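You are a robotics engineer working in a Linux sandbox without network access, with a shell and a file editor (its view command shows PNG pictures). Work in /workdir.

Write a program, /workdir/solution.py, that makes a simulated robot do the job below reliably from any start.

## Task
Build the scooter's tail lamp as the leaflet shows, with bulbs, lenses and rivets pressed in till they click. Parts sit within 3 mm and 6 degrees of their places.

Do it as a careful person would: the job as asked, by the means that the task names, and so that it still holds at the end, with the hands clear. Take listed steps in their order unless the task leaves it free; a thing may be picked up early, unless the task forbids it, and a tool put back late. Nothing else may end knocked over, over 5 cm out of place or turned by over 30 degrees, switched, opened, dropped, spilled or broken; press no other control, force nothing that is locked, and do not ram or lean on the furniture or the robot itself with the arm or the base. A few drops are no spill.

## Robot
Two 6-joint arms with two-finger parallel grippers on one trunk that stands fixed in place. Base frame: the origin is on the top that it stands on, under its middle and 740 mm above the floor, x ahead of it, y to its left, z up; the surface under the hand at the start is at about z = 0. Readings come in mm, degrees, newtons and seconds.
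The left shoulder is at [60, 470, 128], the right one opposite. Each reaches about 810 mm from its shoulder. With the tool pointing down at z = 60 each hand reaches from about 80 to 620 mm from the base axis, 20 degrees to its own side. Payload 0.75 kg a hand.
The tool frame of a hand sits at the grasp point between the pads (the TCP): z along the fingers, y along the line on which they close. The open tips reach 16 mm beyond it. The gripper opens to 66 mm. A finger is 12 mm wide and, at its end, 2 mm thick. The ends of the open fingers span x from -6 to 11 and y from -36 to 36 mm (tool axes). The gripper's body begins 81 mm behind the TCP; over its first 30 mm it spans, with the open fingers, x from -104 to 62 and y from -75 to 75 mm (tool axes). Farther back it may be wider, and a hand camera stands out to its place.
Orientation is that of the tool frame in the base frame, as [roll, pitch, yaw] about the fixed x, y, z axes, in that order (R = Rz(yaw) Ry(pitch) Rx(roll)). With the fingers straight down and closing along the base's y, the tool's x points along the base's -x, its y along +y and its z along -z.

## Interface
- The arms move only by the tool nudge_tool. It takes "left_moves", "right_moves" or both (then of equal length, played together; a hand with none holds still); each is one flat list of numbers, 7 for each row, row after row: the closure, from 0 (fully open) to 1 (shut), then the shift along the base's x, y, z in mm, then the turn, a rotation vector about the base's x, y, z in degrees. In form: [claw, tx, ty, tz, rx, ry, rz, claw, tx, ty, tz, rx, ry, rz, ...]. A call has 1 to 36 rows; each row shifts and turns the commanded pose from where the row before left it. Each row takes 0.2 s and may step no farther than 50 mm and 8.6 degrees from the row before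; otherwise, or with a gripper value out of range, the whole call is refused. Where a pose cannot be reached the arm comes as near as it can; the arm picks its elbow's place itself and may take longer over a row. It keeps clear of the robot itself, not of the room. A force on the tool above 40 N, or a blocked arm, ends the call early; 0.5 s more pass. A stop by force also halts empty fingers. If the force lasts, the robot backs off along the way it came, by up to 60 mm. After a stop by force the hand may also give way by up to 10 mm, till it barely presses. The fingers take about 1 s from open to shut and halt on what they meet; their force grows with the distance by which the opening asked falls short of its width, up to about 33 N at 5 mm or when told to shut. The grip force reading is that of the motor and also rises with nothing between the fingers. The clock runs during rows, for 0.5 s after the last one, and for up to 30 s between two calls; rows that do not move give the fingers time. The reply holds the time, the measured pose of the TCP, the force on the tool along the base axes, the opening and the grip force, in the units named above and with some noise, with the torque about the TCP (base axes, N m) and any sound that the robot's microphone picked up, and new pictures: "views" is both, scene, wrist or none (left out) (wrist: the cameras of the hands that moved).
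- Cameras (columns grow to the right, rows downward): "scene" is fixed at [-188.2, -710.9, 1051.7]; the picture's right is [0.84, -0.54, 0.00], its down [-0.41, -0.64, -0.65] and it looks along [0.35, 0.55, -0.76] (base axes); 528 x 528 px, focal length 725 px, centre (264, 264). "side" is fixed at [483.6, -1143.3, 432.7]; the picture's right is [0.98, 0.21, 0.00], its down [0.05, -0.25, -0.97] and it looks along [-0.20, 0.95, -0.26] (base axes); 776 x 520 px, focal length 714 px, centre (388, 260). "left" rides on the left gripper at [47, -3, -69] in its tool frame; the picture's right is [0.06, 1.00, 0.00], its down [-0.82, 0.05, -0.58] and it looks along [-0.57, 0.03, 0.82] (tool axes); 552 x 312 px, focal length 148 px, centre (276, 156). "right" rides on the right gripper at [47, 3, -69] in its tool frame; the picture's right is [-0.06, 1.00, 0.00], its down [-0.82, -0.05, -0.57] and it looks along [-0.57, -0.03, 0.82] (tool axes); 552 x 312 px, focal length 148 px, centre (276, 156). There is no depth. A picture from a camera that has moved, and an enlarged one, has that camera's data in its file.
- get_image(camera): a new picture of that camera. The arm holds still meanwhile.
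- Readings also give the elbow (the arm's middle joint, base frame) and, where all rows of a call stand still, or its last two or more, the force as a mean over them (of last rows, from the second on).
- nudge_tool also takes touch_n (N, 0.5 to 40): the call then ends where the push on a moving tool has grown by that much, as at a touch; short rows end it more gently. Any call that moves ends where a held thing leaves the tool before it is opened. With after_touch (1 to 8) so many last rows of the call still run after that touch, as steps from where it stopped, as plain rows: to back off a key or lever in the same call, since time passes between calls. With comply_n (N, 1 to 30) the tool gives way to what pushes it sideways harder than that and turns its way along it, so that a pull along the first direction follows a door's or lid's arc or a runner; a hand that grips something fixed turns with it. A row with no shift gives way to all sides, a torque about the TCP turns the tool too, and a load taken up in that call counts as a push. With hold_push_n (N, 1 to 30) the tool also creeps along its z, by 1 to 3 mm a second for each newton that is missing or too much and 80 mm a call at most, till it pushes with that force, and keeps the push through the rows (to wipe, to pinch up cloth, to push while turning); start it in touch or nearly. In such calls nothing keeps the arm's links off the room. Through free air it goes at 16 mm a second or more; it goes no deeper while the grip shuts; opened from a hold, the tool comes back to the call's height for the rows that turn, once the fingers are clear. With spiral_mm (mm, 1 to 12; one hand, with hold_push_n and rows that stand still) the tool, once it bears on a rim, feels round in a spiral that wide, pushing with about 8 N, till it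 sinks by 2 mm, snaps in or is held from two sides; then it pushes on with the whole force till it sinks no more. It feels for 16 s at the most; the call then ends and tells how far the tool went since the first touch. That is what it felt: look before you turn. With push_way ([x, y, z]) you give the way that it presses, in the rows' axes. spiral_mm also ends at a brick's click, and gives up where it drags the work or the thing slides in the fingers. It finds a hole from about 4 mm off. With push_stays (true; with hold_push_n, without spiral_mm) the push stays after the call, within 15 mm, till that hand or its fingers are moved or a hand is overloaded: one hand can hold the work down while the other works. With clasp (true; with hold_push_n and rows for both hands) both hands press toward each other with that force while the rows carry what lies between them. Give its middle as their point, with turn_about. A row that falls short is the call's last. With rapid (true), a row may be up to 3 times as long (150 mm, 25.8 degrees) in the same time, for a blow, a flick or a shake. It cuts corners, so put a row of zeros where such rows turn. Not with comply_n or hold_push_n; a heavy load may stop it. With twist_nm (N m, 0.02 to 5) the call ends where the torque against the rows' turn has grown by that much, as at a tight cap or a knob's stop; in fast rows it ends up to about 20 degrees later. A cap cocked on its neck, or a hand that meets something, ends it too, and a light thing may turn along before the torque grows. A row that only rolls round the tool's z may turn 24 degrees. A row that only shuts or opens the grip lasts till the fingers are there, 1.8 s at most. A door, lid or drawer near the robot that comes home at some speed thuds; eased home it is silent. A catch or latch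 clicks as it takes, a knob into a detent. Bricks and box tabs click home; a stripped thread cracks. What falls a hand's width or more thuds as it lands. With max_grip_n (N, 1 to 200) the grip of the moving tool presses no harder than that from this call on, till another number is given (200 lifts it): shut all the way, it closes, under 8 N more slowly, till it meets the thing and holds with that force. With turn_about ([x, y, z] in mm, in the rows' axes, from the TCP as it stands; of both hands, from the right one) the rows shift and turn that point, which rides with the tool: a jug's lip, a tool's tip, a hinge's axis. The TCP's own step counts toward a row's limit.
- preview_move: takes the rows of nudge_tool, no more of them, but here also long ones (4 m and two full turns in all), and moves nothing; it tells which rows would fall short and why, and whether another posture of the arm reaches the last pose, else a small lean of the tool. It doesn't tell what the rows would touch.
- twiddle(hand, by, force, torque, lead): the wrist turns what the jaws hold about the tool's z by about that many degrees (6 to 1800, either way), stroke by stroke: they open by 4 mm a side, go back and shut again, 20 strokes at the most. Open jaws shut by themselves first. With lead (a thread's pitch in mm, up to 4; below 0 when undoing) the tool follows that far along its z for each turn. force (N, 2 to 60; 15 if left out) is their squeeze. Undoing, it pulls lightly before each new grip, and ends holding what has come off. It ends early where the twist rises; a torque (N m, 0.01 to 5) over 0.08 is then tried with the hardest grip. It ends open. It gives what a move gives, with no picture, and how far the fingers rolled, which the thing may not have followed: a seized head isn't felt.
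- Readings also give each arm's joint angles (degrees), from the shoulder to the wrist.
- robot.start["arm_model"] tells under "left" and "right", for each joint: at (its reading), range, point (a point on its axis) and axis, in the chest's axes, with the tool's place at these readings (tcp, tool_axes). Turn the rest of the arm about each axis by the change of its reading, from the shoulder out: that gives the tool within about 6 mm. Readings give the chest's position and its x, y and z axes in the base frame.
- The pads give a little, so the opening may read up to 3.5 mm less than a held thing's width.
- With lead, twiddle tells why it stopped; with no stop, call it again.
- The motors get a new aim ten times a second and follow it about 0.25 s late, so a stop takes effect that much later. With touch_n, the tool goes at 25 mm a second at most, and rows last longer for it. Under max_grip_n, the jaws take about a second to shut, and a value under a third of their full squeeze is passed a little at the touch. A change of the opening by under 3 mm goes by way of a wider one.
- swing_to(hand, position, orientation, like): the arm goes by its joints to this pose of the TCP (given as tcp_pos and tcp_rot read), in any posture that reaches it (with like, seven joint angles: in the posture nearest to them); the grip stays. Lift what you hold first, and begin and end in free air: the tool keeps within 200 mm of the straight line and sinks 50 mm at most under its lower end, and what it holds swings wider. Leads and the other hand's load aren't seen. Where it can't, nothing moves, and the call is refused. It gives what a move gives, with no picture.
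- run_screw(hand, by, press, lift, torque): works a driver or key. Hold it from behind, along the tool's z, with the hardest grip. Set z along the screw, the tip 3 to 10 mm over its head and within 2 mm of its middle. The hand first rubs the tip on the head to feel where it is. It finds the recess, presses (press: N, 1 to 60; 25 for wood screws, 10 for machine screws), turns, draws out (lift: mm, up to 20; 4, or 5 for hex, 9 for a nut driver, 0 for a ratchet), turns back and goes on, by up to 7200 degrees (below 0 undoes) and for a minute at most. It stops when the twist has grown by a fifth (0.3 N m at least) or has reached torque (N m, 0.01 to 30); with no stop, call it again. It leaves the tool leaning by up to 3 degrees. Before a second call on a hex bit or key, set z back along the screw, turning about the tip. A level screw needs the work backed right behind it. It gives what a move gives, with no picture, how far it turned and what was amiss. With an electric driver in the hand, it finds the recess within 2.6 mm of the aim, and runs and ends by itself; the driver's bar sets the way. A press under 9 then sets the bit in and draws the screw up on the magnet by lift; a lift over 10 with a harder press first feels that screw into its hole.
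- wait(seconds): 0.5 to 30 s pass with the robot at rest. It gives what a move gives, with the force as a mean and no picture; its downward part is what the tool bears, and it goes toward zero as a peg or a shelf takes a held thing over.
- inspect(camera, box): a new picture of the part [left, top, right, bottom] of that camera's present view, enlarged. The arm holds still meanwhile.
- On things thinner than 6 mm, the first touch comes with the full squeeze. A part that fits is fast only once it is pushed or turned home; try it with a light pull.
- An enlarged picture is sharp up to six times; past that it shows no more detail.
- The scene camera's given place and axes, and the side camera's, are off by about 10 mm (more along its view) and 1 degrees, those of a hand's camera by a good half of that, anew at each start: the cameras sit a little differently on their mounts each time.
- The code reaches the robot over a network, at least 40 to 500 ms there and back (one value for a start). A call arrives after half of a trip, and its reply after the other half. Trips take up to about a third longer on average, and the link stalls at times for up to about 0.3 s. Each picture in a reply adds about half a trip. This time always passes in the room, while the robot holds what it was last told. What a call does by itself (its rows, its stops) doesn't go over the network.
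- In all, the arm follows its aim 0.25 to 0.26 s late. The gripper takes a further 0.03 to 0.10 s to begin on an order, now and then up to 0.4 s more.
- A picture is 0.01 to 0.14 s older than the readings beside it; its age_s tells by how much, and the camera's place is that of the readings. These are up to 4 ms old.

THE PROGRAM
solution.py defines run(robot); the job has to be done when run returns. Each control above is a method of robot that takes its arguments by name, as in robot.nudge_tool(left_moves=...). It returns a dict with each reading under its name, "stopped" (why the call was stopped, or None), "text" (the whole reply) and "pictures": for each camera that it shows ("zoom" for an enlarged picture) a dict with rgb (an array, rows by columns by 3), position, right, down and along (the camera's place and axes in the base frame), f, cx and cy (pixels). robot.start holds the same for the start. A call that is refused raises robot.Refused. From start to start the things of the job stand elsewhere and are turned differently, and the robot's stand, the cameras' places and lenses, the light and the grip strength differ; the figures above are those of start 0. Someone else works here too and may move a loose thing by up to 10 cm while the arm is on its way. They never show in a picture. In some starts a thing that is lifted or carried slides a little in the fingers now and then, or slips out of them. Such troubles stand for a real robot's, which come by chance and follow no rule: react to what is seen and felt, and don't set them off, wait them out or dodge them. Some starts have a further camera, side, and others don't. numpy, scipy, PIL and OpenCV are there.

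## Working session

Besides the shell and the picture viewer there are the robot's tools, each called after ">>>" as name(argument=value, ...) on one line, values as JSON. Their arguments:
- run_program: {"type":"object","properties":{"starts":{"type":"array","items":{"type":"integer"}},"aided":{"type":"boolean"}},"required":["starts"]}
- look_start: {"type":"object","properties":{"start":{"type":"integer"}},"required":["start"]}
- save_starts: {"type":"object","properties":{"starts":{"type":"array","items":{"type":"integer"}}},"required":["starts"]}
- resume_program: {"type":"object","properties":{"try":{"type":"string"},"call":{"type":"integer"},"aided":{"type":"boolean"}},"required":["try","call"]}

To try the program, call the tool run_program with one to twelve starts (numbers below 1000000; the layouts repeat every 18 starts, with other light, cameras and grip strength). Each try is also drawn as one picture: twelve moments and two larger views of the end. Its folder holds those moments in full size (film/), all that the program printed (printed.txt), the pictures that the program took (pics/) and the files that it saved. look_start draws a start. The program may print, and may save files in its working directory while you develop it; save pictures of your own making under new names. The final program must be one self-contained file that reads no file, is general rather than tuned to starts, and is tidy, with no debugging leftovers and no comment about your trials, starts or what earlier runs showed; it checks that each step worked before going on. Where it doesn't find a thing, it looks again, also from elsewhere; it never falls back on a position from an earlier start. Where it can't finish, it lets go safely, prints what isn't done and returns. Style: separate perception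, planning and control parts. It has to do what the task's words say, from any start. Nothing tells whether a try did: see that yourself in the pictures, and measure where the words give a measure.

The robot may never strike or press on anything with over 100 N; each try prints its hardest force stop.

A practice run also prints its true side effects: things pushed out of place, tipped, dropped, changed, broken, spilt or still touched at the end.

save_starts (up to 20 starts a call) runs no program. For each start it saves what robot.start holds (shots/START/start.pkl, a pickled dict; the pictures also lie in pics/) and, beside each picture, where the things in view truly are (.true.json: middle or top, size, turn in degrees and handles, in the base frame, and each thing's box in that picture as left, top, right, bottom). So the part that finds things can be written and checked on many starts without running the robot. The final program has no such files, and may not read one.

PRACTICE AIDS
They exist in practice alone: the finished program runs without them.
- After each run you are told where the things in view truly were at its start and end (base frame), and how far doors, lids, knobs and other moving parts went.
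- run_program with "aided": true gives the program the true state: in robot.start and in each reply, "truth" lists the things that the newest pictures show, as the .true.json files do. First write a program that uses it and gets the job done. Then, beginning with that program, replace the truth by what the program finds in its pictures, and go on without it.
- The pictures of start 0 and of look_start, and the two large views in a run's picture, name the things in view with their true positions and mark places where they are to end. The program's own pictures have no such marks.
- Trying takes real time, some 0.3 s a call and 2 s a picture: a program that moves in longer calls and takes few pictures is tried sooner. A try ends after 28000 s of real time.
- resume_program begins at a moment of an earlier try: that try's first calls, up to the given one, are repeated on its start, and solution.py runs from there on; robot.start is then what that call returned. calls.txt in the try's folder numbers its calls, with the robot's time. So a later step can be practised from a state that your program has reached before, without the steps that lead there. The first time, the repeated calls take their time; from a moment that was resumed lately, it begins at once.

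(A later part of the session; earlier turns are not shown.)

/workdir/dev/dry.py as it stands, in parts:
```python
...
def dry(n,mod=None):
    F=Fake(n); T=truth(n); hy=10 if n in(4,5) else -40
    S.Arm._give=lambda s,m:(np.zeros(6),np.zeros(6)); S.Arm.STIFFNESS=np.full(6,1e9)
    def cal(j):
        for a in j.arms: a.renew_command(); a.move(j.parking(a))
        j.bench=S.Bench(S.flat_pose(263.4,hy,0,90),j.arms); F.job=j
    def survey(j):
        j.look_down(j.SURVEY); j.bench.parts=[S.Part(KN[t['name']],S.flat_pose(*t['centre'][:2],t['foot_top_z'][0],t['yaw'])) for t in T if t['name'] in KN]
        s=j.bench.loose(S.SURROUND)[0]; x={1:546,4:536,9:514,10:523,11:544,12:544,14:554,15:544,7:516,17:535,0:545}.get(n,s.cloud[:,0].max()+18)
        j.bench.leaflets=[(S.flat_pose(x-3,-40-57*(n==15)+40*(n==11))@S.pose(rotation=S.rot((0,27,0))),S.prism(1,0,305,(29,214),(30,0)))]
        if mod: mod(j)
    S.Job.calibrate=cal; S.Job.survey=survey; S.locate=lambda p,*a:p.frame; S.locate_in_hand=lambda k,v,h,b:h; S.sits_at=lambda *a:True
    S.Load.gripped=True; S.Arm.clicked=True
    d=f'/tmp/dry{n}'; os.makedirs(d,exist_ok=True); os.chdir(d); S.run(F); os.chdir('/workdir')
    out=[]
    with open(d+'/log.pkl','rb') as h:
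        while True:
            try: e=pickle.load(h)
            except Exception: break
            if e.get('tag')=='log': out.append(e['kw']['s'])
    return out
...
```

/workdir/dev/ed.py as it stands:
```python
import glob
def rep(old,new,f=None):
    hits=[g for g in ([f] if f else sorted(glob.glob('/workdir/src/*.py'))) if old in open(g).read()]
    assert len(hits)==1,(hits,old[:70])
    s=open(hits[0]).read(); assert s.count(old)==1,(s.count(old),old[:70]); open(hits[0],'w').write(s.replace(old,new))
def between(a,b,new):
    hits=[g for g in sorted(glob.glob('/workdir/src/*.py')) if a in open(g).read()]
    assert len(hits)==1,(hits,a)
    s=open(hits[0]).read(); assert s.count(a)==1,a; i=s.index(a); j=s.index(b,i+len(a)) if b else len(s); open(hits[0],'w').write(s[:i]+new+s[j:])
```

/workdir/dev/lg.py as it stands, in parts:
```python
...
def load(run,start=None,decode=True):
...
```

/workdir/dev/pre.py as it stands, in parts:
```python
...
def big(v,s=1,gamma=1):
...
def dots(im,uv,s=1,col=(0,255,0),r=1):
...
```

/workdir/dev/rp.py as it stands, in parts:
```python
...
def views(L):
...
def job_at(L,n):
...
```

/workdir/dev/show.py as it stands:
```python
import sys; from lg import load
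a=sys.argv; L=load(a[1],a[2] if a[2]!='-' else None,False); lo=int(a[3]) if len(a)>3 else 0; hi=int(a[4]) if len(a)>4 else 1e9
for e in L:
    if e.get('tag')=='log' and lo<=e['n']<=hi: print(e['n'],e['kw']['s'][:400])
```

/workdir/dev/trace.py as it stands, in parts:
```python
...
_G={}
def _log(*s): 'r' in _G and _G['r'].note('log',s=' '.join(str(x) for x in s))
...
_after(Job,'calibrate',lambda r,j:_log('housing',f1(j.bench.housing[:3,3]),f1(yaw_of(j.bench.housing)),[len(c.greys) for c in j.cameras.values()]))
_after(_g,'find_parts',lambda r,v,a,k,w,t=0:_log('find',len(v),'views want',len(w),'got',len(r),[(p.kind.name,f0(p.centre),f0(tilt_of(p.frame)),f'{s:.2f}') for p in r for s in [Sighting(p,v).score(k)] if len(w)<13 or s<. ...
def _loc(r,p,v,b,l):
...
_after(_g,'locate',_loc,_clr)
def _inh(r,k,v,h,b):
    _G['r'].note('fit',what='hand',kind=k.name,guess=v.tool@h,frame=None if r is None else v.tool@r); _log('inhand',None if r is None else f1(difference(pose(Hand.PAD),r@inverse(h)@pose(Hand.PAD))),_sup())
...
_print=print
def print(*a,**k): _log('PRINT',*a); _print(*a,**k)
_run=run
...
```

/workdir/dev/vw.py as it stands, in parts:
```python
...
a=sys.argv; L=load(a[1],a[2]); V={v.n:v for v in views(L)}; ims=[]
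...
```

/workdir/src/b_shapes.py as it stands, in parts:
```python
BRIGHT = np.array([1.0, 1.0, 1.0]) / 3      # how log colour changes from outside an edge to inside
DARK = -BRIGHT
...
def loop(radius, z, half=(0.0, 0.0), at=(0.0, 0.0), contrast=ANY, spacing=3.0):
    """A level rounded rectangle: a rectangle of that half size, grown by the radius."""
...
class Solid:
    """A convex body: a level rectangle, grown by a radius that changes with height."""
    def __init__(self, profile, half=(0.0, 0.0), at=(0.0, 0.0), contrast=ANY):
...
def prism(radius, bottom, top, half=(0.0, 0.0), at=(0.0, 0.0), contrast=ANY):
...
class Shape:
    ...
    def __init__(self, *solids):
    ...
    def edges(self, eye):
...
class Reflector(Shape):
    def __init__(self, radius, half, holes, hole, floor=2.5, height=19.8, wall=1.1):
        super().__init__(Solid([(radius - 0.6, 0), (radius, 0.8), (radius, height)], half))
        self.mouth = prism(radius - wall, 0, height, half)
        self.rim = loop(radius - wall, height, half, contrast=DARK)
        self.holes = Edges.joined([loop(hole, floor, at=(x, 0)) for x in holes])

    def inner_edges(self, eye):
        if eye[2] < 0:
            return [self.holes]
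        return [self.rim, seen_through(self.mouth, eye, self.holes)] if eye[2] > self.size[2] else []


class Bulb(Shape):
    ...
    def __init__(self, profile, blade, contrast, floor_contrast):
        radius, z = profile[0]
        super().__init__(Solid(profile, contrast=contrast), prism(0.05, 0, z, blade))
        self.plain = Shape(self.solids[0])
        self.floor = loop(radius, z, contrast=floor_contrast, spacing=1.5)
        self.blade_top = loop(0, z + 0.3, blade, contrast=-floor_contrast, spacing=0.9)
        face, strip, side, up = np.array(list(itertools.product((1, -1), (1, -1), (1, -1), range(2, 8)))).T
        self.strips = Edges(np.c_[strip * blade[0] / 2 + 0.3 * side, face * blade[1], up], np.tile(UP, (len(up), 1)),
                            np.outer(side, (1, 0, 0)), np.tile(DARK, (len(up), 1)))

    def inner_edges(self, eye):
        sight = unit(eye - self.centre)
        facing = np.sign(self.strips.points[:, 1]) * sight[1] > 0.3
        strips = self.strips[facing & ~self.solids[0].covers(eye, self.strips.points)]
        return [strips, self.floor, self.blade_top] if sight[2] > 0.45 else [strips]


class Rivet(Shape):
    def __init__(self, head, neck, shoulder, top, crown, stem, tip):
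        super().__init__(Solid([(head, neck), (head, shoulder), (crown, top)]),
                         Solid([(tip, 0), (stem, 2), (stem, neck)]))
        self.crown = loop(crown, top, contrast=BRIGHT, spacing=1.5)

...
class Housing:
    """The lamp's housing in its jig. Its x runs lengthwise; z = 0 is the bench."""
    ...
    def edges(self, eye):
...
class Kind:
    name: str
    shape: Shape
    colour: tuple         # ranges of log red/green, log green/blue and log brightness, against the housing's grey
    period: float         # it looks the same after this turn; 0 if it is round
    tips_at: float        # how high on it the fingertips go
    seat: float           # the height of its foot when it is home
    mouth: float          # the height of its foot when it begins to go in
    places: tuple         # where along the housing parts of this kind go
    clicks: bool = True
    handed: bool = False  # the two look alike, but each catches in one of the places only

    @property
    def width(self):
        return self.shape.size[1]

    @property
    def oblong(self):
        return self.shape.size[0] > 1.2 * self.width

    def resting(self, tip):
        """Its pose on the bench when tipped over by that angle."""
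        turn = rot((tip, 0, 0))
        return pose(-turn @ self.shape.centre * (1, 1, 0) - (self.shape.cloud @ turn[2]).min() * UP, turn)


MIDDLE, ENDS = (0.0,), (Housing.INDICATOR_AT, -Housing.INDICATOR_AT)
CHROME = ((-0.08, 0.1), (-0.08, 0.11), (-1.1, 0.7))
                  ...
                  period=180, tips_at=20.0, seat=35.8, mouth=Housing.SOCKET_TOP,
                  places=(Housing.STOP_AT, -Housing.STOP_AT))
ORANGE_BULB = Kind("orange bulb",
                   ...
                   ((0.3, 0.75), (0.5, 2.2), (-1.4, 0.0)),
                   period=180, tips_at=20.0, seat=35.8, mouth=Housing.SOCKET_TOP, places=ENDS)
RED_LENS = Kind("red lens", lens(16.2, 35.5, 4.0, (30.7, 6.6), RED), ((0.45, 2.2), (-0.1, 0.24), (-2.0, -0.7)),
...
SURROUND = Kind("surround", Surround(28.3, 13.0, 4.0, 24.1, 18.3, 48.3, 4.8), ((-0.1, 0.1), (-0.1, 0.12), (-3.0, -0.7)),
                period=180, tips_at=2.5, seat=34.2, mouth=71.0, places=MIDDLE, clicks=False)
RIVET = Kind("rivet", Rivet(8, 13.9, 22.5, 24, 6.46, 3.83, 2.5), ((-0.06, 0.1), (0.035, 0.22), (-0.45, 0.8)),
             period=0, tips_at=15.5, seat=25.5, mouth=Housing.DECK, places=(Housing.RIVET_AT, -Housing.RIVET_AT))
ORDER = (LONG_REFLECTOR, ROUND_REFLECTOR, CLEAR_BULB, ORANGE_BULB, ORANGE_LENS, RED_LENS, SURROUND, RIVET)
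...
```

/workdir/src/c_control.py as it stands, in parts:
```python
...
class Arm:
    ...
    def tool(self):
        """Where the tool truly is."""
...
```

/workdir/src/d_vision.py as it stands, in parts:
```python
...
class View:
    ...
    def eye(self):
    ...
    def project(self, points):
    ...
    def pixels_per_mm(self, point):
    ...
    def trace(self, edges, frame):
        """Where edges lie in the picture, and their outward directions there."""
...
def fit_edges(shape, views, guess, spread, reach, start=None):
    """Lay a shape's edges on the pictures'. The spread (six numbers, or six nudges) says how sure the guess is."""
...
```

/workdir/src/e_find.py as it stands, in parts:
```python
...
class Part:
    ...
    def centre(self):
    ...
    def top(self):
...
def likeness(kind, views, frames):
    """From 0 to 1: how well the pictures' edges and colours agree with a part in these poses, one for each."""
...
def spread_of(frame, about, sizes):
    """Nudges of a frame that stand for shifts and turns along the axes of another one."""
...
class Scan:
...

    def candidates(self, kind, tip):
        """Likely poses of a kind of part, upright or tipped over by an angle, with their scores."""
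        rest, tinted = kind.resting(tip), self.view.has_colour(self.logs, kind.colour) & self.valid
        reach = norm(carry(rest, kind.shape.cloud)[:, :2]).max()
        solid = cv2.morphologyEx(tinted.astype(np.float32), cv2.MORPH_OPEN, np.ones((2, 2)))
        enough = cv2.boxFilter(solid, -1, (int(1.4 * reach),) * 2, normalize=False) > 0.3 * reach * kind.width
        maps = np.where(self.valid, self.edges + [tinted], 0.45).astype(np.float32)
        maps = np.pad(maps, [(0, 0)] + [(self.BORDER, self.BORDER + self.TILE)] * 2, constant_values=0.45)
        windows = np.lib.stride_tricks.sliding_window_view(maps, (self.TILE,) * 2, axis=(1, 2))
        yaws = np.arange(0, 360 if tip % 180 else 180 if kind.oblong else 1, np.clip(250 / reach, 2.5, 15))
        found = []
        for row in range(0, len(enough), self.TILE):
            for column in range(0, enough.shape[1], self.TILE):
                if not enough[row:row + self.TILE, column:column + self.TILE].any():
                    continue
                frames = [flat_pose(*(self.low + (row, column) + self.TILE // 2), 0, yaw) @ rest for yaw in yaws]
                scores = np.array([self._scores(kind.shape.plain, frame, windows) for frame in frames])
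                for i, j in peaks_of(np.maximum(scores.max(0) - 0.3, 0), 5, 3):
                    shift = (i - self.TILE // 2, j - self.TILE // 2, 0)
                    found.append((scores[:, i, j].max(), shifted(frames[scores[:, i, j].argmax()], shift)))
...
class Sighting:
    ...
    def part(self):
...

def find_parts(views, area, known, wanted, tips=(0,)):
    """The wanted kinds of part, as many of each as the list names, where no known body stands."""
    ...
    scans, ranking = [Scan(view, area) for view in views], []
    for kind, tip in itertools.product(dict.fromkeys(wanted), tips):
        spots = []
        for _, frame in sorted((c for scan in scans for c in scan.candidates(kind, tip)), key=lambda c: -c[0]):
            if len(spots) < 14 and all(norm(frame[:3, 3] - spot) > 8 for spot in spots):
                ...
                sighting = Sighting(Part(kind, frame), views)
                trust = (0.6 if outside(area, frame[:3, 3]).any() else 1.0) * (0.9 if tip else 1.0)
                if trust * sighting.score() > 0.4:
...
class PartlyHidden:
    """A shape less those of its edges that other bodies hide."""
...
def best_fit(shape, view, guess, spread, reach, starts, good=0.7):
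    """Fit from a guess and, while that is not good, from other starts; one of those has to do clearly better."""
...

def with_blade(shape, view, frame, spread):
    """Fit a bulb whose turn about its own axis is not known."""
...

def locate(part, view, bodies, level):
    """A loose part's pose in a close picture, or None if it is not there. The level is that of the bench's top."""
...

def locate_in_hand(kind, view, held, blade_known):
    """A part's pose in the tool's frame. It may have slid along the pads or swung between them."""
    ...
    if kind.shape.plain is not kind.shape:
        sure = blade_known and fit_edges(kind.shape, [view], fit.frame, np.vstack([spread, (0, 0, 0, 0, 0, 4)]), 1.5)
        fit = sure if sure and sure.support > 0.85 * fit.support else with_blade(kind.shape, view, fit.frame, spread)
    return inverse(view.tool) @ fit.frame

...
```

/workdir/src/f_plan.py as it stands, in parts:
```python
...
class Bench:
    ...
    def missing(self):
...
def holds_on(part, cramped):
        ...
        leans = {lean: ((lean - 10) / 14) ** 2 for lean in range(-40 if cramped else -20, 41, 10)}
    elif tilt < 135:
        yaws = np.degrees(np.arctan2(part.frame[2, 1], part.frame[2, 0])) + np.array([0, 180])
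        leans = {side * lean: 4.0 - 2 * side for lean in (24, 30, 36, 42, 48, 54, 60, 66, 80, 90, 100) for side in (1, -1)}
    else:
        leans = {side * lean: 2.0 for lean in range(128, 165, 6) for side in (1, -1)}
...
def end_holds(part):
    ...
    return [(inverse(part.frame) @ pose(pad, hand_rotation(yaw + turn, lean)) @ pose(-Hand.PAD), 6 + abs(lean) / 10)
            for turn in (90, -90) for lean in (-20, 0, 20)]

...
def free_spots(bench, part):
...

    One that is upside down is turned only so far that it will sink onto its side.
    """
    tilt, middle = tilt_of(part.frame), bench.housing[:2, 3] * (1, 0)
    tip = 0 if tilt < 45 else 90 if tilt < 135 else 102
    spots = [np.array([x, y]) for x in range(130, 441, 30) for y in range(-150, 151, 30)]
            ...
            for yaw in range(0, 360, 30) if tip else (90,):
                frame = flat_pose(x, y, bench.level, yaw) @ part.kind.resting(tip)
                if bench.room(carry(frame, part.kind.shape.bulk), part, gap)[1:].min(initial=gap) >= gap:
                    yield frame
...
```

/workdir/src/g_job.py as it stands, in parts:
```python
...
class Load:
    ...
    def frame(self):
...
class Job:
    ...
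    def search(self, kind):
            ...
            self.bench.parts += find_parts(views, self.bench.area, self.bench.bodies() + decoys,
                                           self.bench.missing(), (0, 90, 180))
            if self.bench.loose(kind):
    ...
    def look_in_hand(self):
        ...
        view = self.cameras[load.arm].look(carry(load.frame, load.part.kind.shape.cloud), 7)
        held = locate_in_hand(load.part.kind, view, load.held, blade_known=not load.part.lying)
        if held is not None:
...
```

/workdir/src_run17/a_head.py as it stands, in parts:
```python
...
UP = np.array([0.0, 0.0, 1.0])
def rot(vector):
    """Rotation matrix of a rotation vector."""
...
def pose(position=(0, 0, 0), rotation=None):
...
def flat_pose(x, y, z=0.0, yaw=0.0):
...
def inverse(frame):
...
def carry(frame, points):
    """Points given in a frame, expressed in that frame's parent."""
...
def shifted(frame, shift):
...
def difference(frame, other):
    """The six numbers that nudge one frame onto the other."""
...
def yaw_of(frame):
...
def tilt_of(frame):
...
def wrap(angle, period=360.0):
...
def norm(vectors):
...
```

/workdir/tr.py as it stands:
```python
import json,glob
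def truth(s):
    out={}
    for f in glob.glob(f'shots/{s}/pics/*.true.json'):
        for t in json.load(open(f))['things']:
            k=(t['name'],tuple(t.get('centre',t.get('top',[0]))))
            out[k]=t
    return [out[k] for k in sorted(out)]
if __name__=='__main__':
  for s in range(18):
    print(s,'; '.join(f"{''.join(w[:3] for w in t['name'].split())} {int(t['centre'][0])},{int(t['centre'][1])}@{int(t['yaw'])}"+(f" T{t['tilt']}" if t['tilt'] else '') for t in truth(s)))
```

```bash
cd /workdir && cat > dev/bl.py <<'E'
from rp import *
import os
if not os.path.exists('/tmp/bl.pkl'):
    D=[]
    for s in (44,47,49,52):
        L=load('18',str(s)); lying=False; c=0
        for v in views(L):
            for f in v.fits:
                if 'bulb' not in f['kind'] or f['frame'] is None: continue
                if f['what']=='locate': lying=tilt_of(f['frame'])>45
                if lying and f['what']!='sits' and c<(4 if s==49 and 'clear' in f['kind'] else 16): c+=1; D.append((s,v,f))
    pickle.dump(D,open('/tmp/bl.pkl','wb'))
D=pickle.load(open('/tmp/bl.pkl','rb')); print(len(D)); ims=[]
for s,v,f in D[:42]:
    k=BYNAME[f['kind']]
    if f['what']=='locate': F=locate(Part(k,f['guess']),v,[],0.)
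    else: F=v.tool@locate_in_hand(k,v,inverse(v.tool)@f['guess'],False)
    c=carry(F,(0,0,9)); p=v.project(c); z=200/(26*v.pixels_per_mm(c)); M=np.array([[z,0,100-z*p[0]],[0,z,100-z*p[1]]])
    im=cv2.warpAffine(big(v,1,.8),M,(200,200),flags=cv2.INTER_CUBIC); e=k.shape.edges(carry(inverse(F),v.eye))
    dots(im,v.project(carry(F,e.points))*z+M[:,2],1,(0,255,0),.8); cv2.putText(im,f'{s}:{v.n}{f["what"][0]}',(2,12),0,.45,(0,255,255)); ims.append(im)
while len(ims)%7: ims.append(ims[0]*0)
cv2.imwrite('v/a.png',np.vstack([np.hstack(ims[i:i+7]) for i in range(0,len(ims),7)]))
E
timeout 500 ./py dev/bl.py
```

```text
34Traceback (most recent call last):
  File "/workdir/dev/bl.py", line 16, in <module>
    if f['what']=='locate': F=locate(Part(k,f['guess']),v,[],0.)
                              ~~~~~~^^^^^^^^^^^^^^^^^^^^^^^^^^^^
  File "/workdir/solution.py", line 1993, in new
    if fn: fn(r,*a,**k)
           ~~^^^^^^^^^^
  File "/workdir/solution.py", line 2008, in _loc
    _G['r'].note('fit',what='locate',kind=p.kind.name,guess=p.frame,frame=r); _log('locate',None if r is None else f1(difference(p.frame,r))+f' z {r[2,3]:.1f} like {likeness(p.kind,[v],[r]):.2f}',_sup())
    ~~^^^^^
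KeyError: 'r'
```

```bash
cd /workdir && ./build final && timeout 500 ./py dev/bl.py
```

```text
34
```

View /workdir/v/a.png

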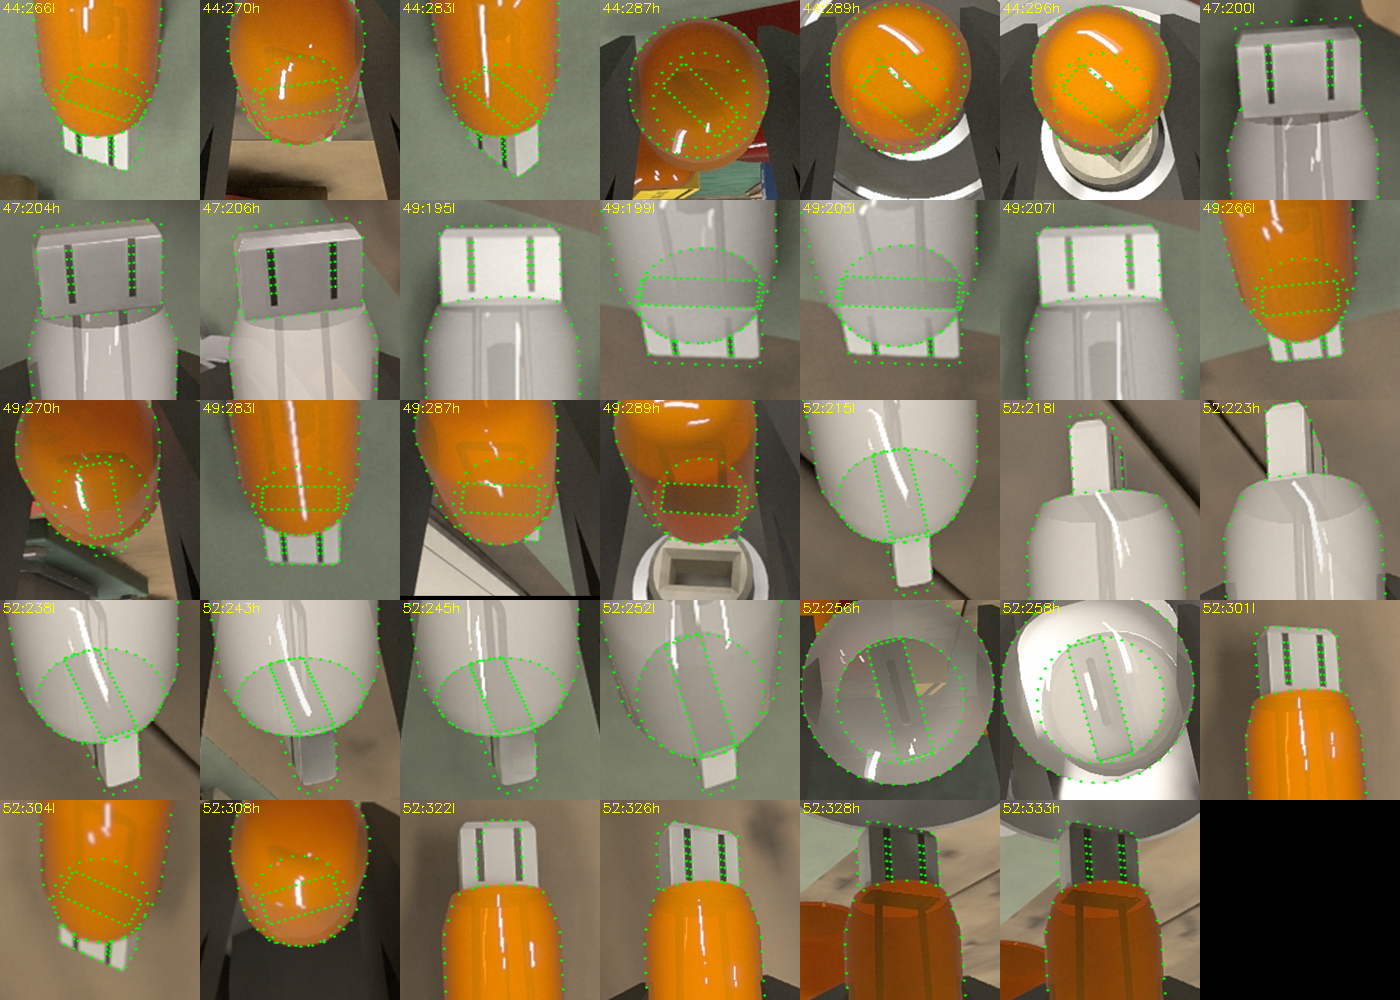

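```bash
cd /workdir && cat > dev/e2.py <<'E'
from ed import *
rep("if sight[2] > 0.45 else","if sight[2] > 0.15 else")
rep("super().__init__(Solid(profile, contrast=contrast), prism(0.05, 0, z, blade))",
"""super().__init__(Solid(profile, contrast=contrast),
                         Solid([(0.05, 0), (0.6, 0.7), (0.6, z)], np.subtract(blade, 0.55)))""")
between('def with_blade(','def locate(','''def with_blade(shape, view, frame, spread, trust=0.0):
    """Fit a bulb in every turn about its own axis; the given turn counts for so much more than the others."""
    spread = np.vstack([spread, (0, 0, 0, 0, 0, 10)])
    fits = [fit_edges(shape, [view], frame @ flat_pose(0, 0, 0, turn), spread, 1.2) for turn in range(0, 180, 15)]
    return max(fits, key=lambda fit: fit.support + trust * (fit is fits[0]))


''')
rep("def locate_in_hand(kind, view, held, blade_known):","def locate_in_hand(kind, view, held):")
between("        sure = blade_known and","    return inverse(view.tool)","        fit = with_blade(kind.shape, view, fit.frame, spread, trust=0.07)\n")
rep(", blade_known=not load.part.lying)",")")
rep("def _inh(r,k,v,h,b):","def _inh(r,k,v,h):",'/workdir/dev/trace.py')
rep("lambda k,v,h,b:h","lambda k,v,h:h",'/workdir/dev/dry.py')
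rep("        if mod: mod(j)","        j.bench.board=S.Part(S.BOARD,S.flat_pose(305.5,hy-215+6*(n==9))).bodies\n        if mod: mod(j)",'/workdir/dev/dry.py')
rep("def print(*a,**k): _log('PRINT',*a); _print(*a,**k)","def print(*a,**k): _log('PRINT',*a); 'dev drop' in a[0] or _G.get('last')==a or _print(a[0][:110]); _G['last']=a",'/workdir/dev/trace.py')
E
./py dev/e2.py && ./build final && cat > dev/t1.py <<'E'
from rp import *
for r,ss in (('17',(44,47,49,50,52,53,57,69)),('15',(38,39,40,41,42,43))):
  for s in ss:
    o=[]
    for v in views(load(r,str(s))):
        for f in v.fits:
            if f['what']=='hand' and 'bulb' in f['kind'] and f['frame'] is not None:
                F=v.tool@locate_in_hand(BYNAME[f['kind']],v,inverse(v.tool)@f['guess']); d=difference(f['frame'],F)
                o.append(f'{norm(d[:2]):.1f}/{wrap(d[5],180):.1f}')
    print(s,*o,flush=True)
E
timeout 500 ./py dev/t1.py; ./build; DRY=1 timeout 300 ./py dev/dry.py 9
```

```text
44 0.0/-0.1 0.0/0.2 0.0/-0.1 0.0/-0.4 0.0/-0.2
47 0.0/0.4 0.0/0.2 0.0/-1.6 0.0/0.1
49 0.0/-0.0 0.0/0.2 0.0/-1.0 0.0/-0.9
50 0.0/-0.1 0.1/-0.3 0.0/0.4 0.0/0.5
52 0.0/-0.2 0.1/0.2 0.0/0.3 0.0/0.1
53 0.0/0.4 0.0/0.1 0.0/0.5 0.0/-0.2
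57 0.0/0.2 0.0/-0.0 0.0/-0.1 0.1/0.5
69 0.0/0.0 0.0/0.0 0.0/0.1 0.0/0.0
38 0.0/0.2 0.0/0.1 0.0/0.6 0.0/-0.4
39 0.0/0.1
40 0.0/0.3 0.0/0.3 0.0/-0.3 0.0/0.1 0.0/0.1
41 0.0/-0.0 0.0/0.2 0.0/0.5 0.0/0.2
42 0.0/0.1 0.0/0.1 0.0/-0.1 0.0/-0.3 0.0/0.4
43 0.0/0.2 0.0/0.2 0.0/0.1 0.0/0.2
The tail lamp is built.
9 ['r20:15.1', 'r10:4.7', 'r10:4.9', 'r10:8.1', 'r10:21.1', 'r10:7.8', 'r10:8.2', 'l20:5.0', 'l20:3.3', 'r30:11.9', 'r10:8.5', 'r10:7.3', 'l20:8.0', 'cpu 31']
```

```bash
cd /workdir && ./py dev/show.py 18 49 | grep -A16 -m1 'DROP red' | cut -c1-150; ./py dev/show.py 18 44 | grep -A40 -m1 'DROP rivet' | cut -c1-130 | grep -v '==\|dev drop'
```

```text
357 DROP red lens 368 113 58
360 PRINT Setback: dev drop
364 == red lens
368 find 2 views want 1 got 1 [('red lens', '455 133 22', '0', '0.53')]
370 locate -2.6 3.7 12.6 0.0 -0.0 -0.0 z 10.3 like 0.52 sup 0.54/0.54/0.54#6
372 took left 452 129 34 lean 10 cost 2.9 w 46.4
375 inhand None sup 0.38/0.45/0.42#36
380 inhand 0.1 -0.1 -4.6 0.4 -2.4 1.3 sup 0.42/0.61/0.33#36
385 inhand 0.3 0.1 -1.3 0.7 -0.7 -0.2 sup 0.56/0.59/0.55#36
390 inhand 0.2 0.0 -1.0 0.2 -0.2 -0.2 sup 0.59/0.59/0.59#36
395 inhand 0.5 -0.1 -1.3 0.2 -1.0 -0.2 sup 0.53/0.55/0.54#36
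400 inhand 0.5 0.2 -2.5 0.1 -4.8 -0.2 sup 0.55/0.70/0.69#36
403 PRINT Setback: the red lens does not find its seat
403 PUTDOWN 130 0 -1 0 90
405 inhand 2.6 0.0 1.2 0.2 1.2 -0.1 sup 0.76/0.76/0.76#1
410 == red lens
413 locate 1.5 0.2 12.6 0.0 0.0 0.7 z 11.3 like 0.44 sup 0.62/0.63/0.63#6
421 DROP rivet 345 -130 57
430 locate -0.2 -0.7 -0.4 0.0 -0.0 -0.0 z -0.7 like 0.87 sup 0.82/0.84/0.84#2
432 took right 85 -209 11 lean 10 cost 7.3 w 14.6
435 inhand 0.4 0.1 -0.5 -0.2 0.2 0.0 sup 0.78/0.78/0.78#1
441 pressed rivet err 0.8 -1.5 0.7 u -117 uv -0.8 -1.5 right ['snap']
444 sits rivet sup 0.75/0.75/0.75#1
448 find 2 views want 1 got 1 [('rivet', '345 -128 12', '0', '0.97')]
450 locate 0.4 -0.8 -0.3 0.0 -0.0 -0.0 z -0.5 like 0.88 sup 0.85/0.85/0.85#2
452 took right 345 -129 11 lean 10 cost 9.0 w 14.6
453 DROP rivet 345 -129 58
464 find 2 views want 1 got 1 [('rivet', '308 -143 12', '180', '0.92')]
466 locate 0.0 0.2 0.8 0.0 -0.0 0.0 z 23.3 like 0.97 sup 0.91/0.91/0.89#2
468 took right 308 -143 11 lean 140 cost 13.2 w 14.6
470 inhand 0.0 0.2 -0.3 0.1 -1.2 0.0 sup 0.79/0.79/0.79#1
470 PUTDOWN 370 -12 12 102 160
472 inhand -0.2 0.0 0.7 -0.0 -1.8 -0.0 sup 0.79/0.79/0.79#1
480 locate None sup 0.39/0.39/0.31#7
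480 PRINT Setback: the rivet is not where it was
484 find 2 views want 1 got 1 [('rivet', '370 2 11', '0', '0.76')]
486 locate None sup 0.31/0.38/0.26#7
486 PRINT Setback: the rivet is not where it was
490 find 2 views want 1 got 0 []
500 find 4 views want 1 got 0 []
528 find 13 views want 1 got 0 []
556 find 13 views want 1 got 1 [('rivet', '371 -6 7', '90', '0.71')]
558 locate 1.4 -3.6 -2.3 -5.3 -1.4 -2.3 z 3.8 like 0.65 sup 0.52/0.52/0.49#7
560 took left 370 -9 5 lean 48 cost 16.6 w 14.6
562 inhand -1.5 -0.1 -2.2 0.1 11.4 0.1 sup 0.75/0.75/0.75#1
564 inhand 0.9 0.0 0.7 -0.0 1.4 0.0 sup 0.95/0.95/0.95#1
570 pressed rivet err 0.9 -0.6 0.6 u 117 uv -1.0 -0.4 left ['snap']
573 sits rivet sup 0.93/0.93/0.93#1
574 PRINT The tail lamp is built.
574 cpu 192
```

```bash
cd /workdir && ./py dev/vw.py 18 49 366 370 && cp v/a.png v/b.png && ./py dev/vw.py 18 44 480 482 486 558 && ./py -c "
import cv2,numpy as np; cv2.imwrite('v/a.png',np.vstack([cv2.imread('v/b.png'),cv2.imread('v/a.png')]))" && echo ok
```

```text
ok
```

View /workdir/v/a.png

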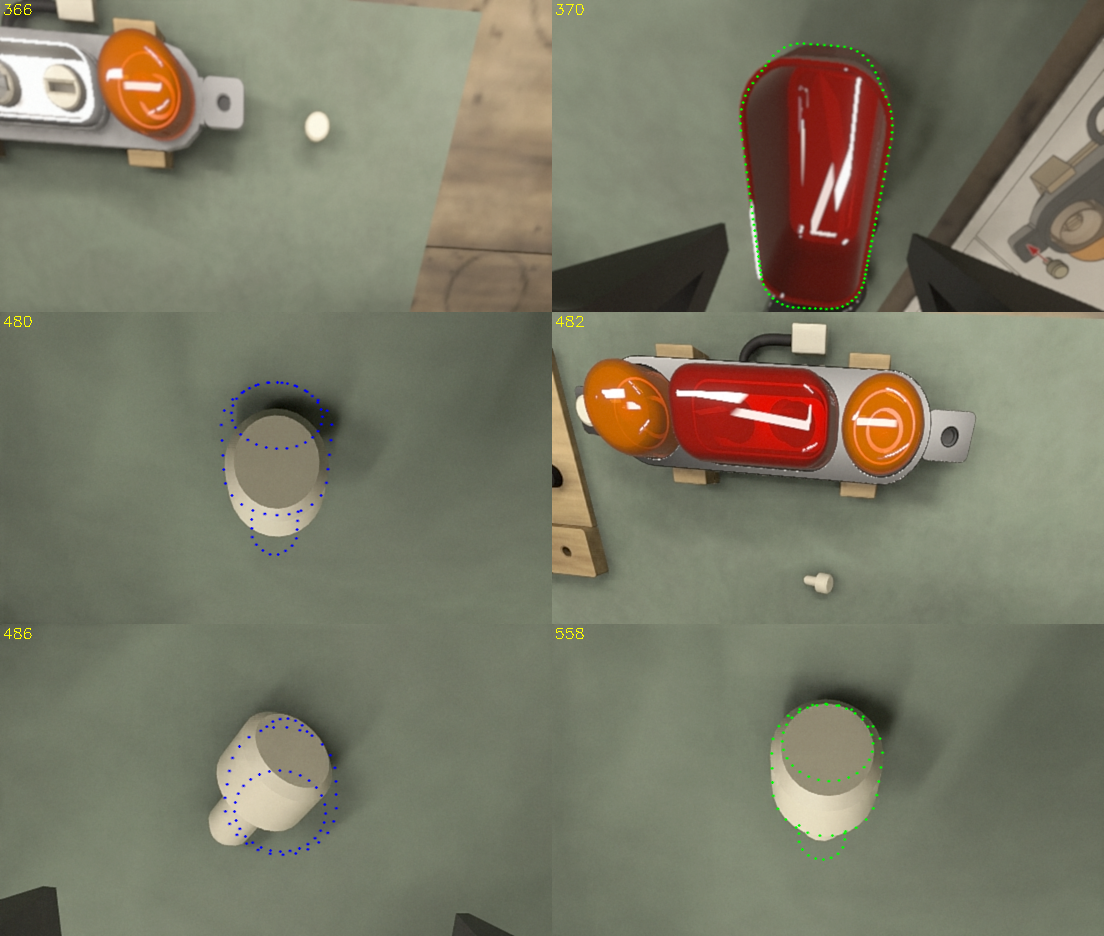

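```bash
cd /workdir && cat > dev/e2.py <<'E'
from ed import *
rep('''    handed: bool = False  # the two look alike, but each catches in one of the places only
''','''    handed: bool = False  # the two look alike, but each catches in one of the places only
    falls: tuple = (90, 180)    # the angles at which it comes to rest when it tips over
''')
between('    def resting(self, tip):','MIDDLE, ENDS','''    def resting(self, tip, on_end=False):
        """Its pose on the bench when tipped over by that angle, sideways or onto its end."""
        turn = rot((tip, 0, 0)) @ rot((0, 0, 90 * on_end))
        return pose(-turn @ self.shape.centre * (1, 1, 0) - (self.shape.cloud @ turn[2]).min() * UP, turn)

    def rests(self, fallen=True):
        """The poses in which it can be on the bench: upright, and then the fallen ones."""
        poses = [self.resting(tip) for tip in (0, *self.falls)]
        if self.oblong and 90 in self.falls:
            poses.append(self.resting(90, on_end=True))
        return poses if fallen else poses[:1]


''')
rep("places=(Housing.STOP_AT, -Housing.STOP_AT))","places=(Housing.STOP_AT, -Housing.STOP_AT), falls=(90,))")
rep("seat=35.8, mouth=Housing.SOCKET_TOP, places=ENDS)","seat=35.8, mouth=Housing.SOCKET_TOP, places=ENDS, falls=(90,))")
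rep("mouth=71.0, places=MIDDLE, clicks=False)","mouth=71.0, places=MIDDLE, clicks=False, falls=())")
rep("places=(Housing.RIVET_AT, -Housing.RIVET_AT))","places=(Housing.RIVET_AT, -Housing.RIVET_AT),\n             falls=(71, 90, 180))")
rep('''        if eye[2] < 0:
            return [self.holes]
''','''        if eye[2] < 0:
            return self.underside
''')
rep('''for x in holes])
''','''for x in holes])
        self.underside = [loop(radius - 0.6, 0, half)] + [loop(hole, 0, at=(x, 0), contrast=DARK) for x in holes]
''')
rep("self.crown = loop(crown, top, contrast=BRIGHT, spacing=1.5)","self.crown = loop(crown, top, spacing=1.5)")
rep('''    def candidates(self, kind, tip):
        """Likely poses of a kind of part, upright or tipped over by an angle, with their scores."""
        rest, tinted = kind.resting(tip), self.view''','''    def candidates(self, kind, rest):
        """Likely poses of a kind of part that rests in a given way, with their scores."""
        tinted = self.view''')
rep("yaws = np.arange(0, 360 if tip % 180 else 180 if kind.oblong else 1, np.clip(250 / reach, 2.5, 15))",
    "yaws = np.arange(0, 360 if Part(kind, rest).lying else 180 if kind.oblong else 1, np.clip(250 / reach, 2.5, 15))")
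rep("def find_parts(views, area, known, wanted, tips=(0,)):","def find_parts(views, area, known, wanted, fallen=False):")
rep("    for kind, tip in itertools.product(dict.fromkeys(wanted), tips):","    for kind, rest in ((kind, rest) for kind in dict.fromkeys(wanted) for rest in kind.rests(fallen)):")
rep("scan.candidates(kind, tip))","scan.candidates(kind, rest))")
rep("* (0.9 if tip else 1.0)","* (0.9 if tilt_of(rest) else 1.0)")
rep("self.bench.missing(), (0, 90, 180))","self.bench.missing(), fallen=True)")
rep("lambda r,v,a,k,w,t=0:","lambda r,v,a,k,w,fallen=0:",'/workdir/dev/trace.py')
between('def locate(part','def locate_in_hand','''def play_of(part, across, up):
    """How unsure the pose of a loose part is, given how unsure its position is."""
    tilt, turn = 6 if part.lying or part.foot > 20 else 0.01, 5 if part.lying or part.kind.oblong else 0.01
    return spread_of(part.frame, pose(part.centre), (across, across, up, tilt, tilt, turn))


def fit_loose(part, view, bodies, level, shifts=()):
    """Fit a loose part from its supposed pose, on the bench's top if the picture allows that."""
    shape = PartlyHidden(part.kind.shape.plain, part.frame, bodies)
    fit = best_fit(shape, view, part.frame, play_of(part, 5, 4), 5.0, [shifted(part.frame, shift) for shift in shifts])
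    seen = Part(part.kind, fit.frame)
    if seen.foot > level + 5:
        return fit
    sight = seen.centre - view.eye
    guess = shifted(fit.frame, sight * (level - seen.foot) / sight[2])
    standing = fit_edges(shape, [view], guess, play_of(part, 3, 0.5), 2.0)
    return standing if standing.support > fit.support - 0.03 else fit


def other_rests(part, view, foot):
    """The part in each way of resting, where the picture would show it in the same place."""
    for rest in (Part(part.kind, frame) for frame in part.kind.rests()):
        sight = part.centre - view.eye
        spot = view.eye + sight * (foot + rest.centre[2] - view.eye[2]) / sight[2]
        for yaw in range(0, 360 if rest.lying else 1, 30):
            yield Part(part.kind, flat_pose(*spot[:2], foot, yaw_of(part.frame) + yaw) @ rest.frame)


def locate(part, view, bodies, level):
    """A loose part's pose in a close picture, or None if it is not there. The level is that of the bench's top."""
    kind = part.kind
    fit = fit_loose(part, view, bodies, level, [(0, 0, 8), (6, 0, 0), (-6, 0, 0), (0, 6, 0), (0, -6, 0)])
    if fit.support < 0.7:
        others = [fit_loose(other, view, bodies, level) for other in other_rests(Part(kind, fit.frame), view, part.foot)]
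        fit = max([fit] + [other for other in others if other.support > max(0.7, fit.support + 0.2)],
                  key=lambda other: other.support * min(1, other.shown / 0.5))
    if fit.support < 0.5 or fit.shown < 0.3 or likeness(kind, [view], [fit.frame]) < 0.15:
        return None
    if kind.shape.plain is not kind.shape:
        fit = with_blade(kind.shape, view, fit.frame, play_of(Part(kind, fit.frame), 3, 0.5))
    return fit.frame


''')
rep('''    elif tilt < 135:
        yaws = np.degrees''','''    elif tilt < 135:
        if kind.oblong and abs(part.frame[2, 1]) > 0.5:
            return
        yaws = np.degrees''')
rep("for turn in (90, -90) for lean in (-20, 0, 20)]","for turn in (90, -90) for lean in (-45, -35, -20, 0, 20, 35, 45, 55)]")
rep('''    One that is upside down is turned only so far that it will sink onto its side.
''','''    One that is upside down is righted by way of its side, onto which a round one sinks by itself.
''')
rep("tip = 0 if tilt < 45 else 90 if tilt < 135 else 102","tip = 0 if tilt < 45 else 90 if tilt < 135 or part.kind.oblong else 102")
rep("part.kind.resting(tip)\n","part.kind.resting(tip, on_end=tip > 0)\n")
E
./py dev/e2.py && ./build final && cat > dev/lo.py <<'E'
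from rp import *
old=S.fit_loose; R=[]
def fl(p,*a): r=old(p,*a); R.append((round(tilt_of(r.frame)),r.support*min(1,r.shown/.5))); return r
S.fit_loose=fl
for rs in sys.argv[1:]:
    r,s=rs.split(':'); L=load(r,s)
    for v in views(L):
        for f in v.fits:
            if f['what']!='locate': continue
            j=job_at(L,v.n); p=Part(BYNAME[f['kind']],f['guess']); R.clear()
            bodies=j.bench.fixed+[b for q in j.bench.parts if not(q.kind is p.kind and norm(q.centre-p.centre)<15) for b in q.bodies]
            F=S.locate(p,v,bodies,-0.5)
            if len(R)>1 or F is None or f['frame'] is None or norm((F-f['frame'])[:2,3])>1.5:
                b={}
                for t,x in R[1:]: b[round(t/45)*45]=max(b.get(round(t/45)*45,0),round(float(x),2))
                if R[0][1]>.05: print(rs,v.n,p.kind.name,R[0][0],round(R[0][1],2),b,'->',None if F is None else round(tilt_of(F)),'' if F is None or f['frame'] is None else (F-f['frame'])[:3,3].round(1),flush=True)
E
(timeout 550 ./py dev/lo.py 17:44 17:47 17:49 17:50 17:52 17:53 17:57 17:69 15:38 15:39 15:40 15:41 15:42 15:43 > /tmp/o1 &  timeout 550 ./py dev/lo.py 18:44 18:49 18:52 18:47 >/tmp/o2; wait); cat /tmp/o1 /tmp/o2
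```

```text
17:44 226 red lens 0 0.66 {0: 0.67, 90: 0.44, 180: 0.56} -> 0 [0.  0.  0.1]
17:44 554 rivet 0 0.35 {0: 0.35, 90: 0.46, 45: 0.42, 180: 0.94} -> 180 
17:47 241 red lens 0 0.62 {0: 0.62, 90: 0.67, 180: 0.7} -> 0 [-0.  -0.1 -0.3]
17:52 291 red lens 3 0.26 {0: 0.25, 90: 0.39, 180: 0.44} -> None 
15:38 216 orange lens 0 0.99 {} -> 0 
15:38 222 orange lens 0 1.0 {} -> 0 
15:39 76 long reflector 0 0.12 {0: 0.12, 90: 0.24, 180: 0.15} -> None 
15:39 131 clear bulb 0 0.76 {} -> 0 
15:39 162 clear bulb 0 0.94 {} -> 0 
15:40 215 orange lens 0 0.76 {} -> 0 
15:41 76 long reflector 0 0.08 {0: 0.09, 90: 0.29, 180: 0.12} -> None 
15:42 246 orange lens 0 0.87 {} -> 0 
15:42 252 orange lens 0 0.9 {} -> 0 
18:44 91 long reflector 0 0.08 {0: 0.07, 90: 0.27, 180: 0.09} -> None 
18:44 369 red lens 0 0.67 {0: 0.67, 90: 0.4, 180: 0.57} -> 0 [-0.  -0.   0.1]
18:44 480 rivet 101 0.42 {0: 0.12, 90: 0.98, 45: 0.43, 180: 0.35} -> 72 
18:44 486 rivet 0 0.32 {0: 0.29, 90: 0.48, 45: 0.33, 180: 0.34} -> None 
18:44 558 rivet 71 0.94 {} -> 71 [-0.2  2.9 -2.3]
18:49 370 red lens 0 0.54 {0: 0.46, 90: 0.58, 180: 0.52} -> 0 [0. 0. 0.]
18:49 413 red lens 0 0.62 {0: 0.63, 90: 0.73, 180: 0.79} -> 0 [0. 0. 0.]
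18:49 459 red lens 0 0.61 {0: 0.44, 90: 0.72, 180: 0.81} -> 0 [0. 0. 0.]
18:49 463 red lens 0 0.67 {0: 0.67, 90: 0.57, 180: 0.89} -> 180 [ 0.2  0.  36.6]
18:49 508 red lens 0 0.59 {0: 0.71, 90: 0.5, 180: 0.81} -> 180 [ 0.1 -6.1 36.5]
18:49 557 red lens 0 0.57 {0: 0.66, 90: 0.66, 180: 0.58} -> 0 [0. 0. 0.]
18:49 606 red lens 0 0.57 {0: 0.67, 90: 0.66, 180: 0.56} -> 0 [0. 0. 0.]
18:49 655 red lens 0 0.55 {0: 0.65, 90: 0.65, 180: 0.55} -> 0 [0. 0. 0.]
18:49 704 red lens 0 0.56 {0: 0.75, 90: 0.53, 180: 0.81} -> 180 [ 0.1 -5.9 36.6]
18:49 753 red lens 0 0.49 {0: 0.6, 90: 0.48, 180: 0.65} -> None 
18:52 140 round reflector 180 0.67 {0: 0.58, 90: 0.28, 180: 0.67} -> 180 [1.  0.  5.1]
18:52 142 round reflector 180 0.6 {0: 0.61, 90: 0.31, 180: 0.61} -> 180 [-0.5 -0.9  5.5]
18:52 146 round reflector 180 0.6 {0: 0.59, 90: 0.28, 180: 0.6} -> 180 [ 0.1 -0.  -1.1]
18:52 162 round reflector 88 0.69 {0: 0.26, 90: 0.69, 180: 0.31} -> 88 [-0. -0.  0.]
18:47 219 clear bulb 93 0.12 {0: 0.1, 90: 0.12} -> None 
```

```bash
cd /workdir && cat > dev/t1.py <<'E'
from rp import *
ims=[]
for r,s,ns in (('18','49',((370,180),(557,180),(413,180))),('17','47',((241,0),)),('18','52',((146,180),(162,None)))):
    L=load(r,s); V={v.n:v for v in views(L)}
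    for n,tip in ns:
        v=V[n]; f=v.fits[0]; p=Part(BYNAME[f['kind']],f['frame'])
        c=[p] if tip is None else [q for q in other_rests(p,v,0.) if abs(tilt_of(q.frame)-tip)<5]
        fit=fit_loose(c[0],v,[],-.5); print(n,fit.support,Part(p.kind,fit.frame).foot)
        im=big(v,1.3,.7); F=fit.frame
        ims.append(cv2.resize(dots(im,v.project(carry(F,p.kind.shape.edges(carry(inverse(F),v.eye)).points)),1.3,(0,255,0),.6),(718,406))[:,140:-140])
cv2.imwrite('v/a.png',np.vstack([np.hstack(ims[i:i+3]) for i in range(0,len(ims),3)]))
E
./py dev/t1.py
```

```text
370 0.5181818181818182 -0.4795599294238002
557 0.58 -0.6220699651493007
413 0.7909090909090909 -0.17292080293017165
241 0.6272727272727273 -0.5107796750711435
146 0.6033057851239669 -1.3004216623419609
162 0.6936936936936937 -1.7239830509727234
```

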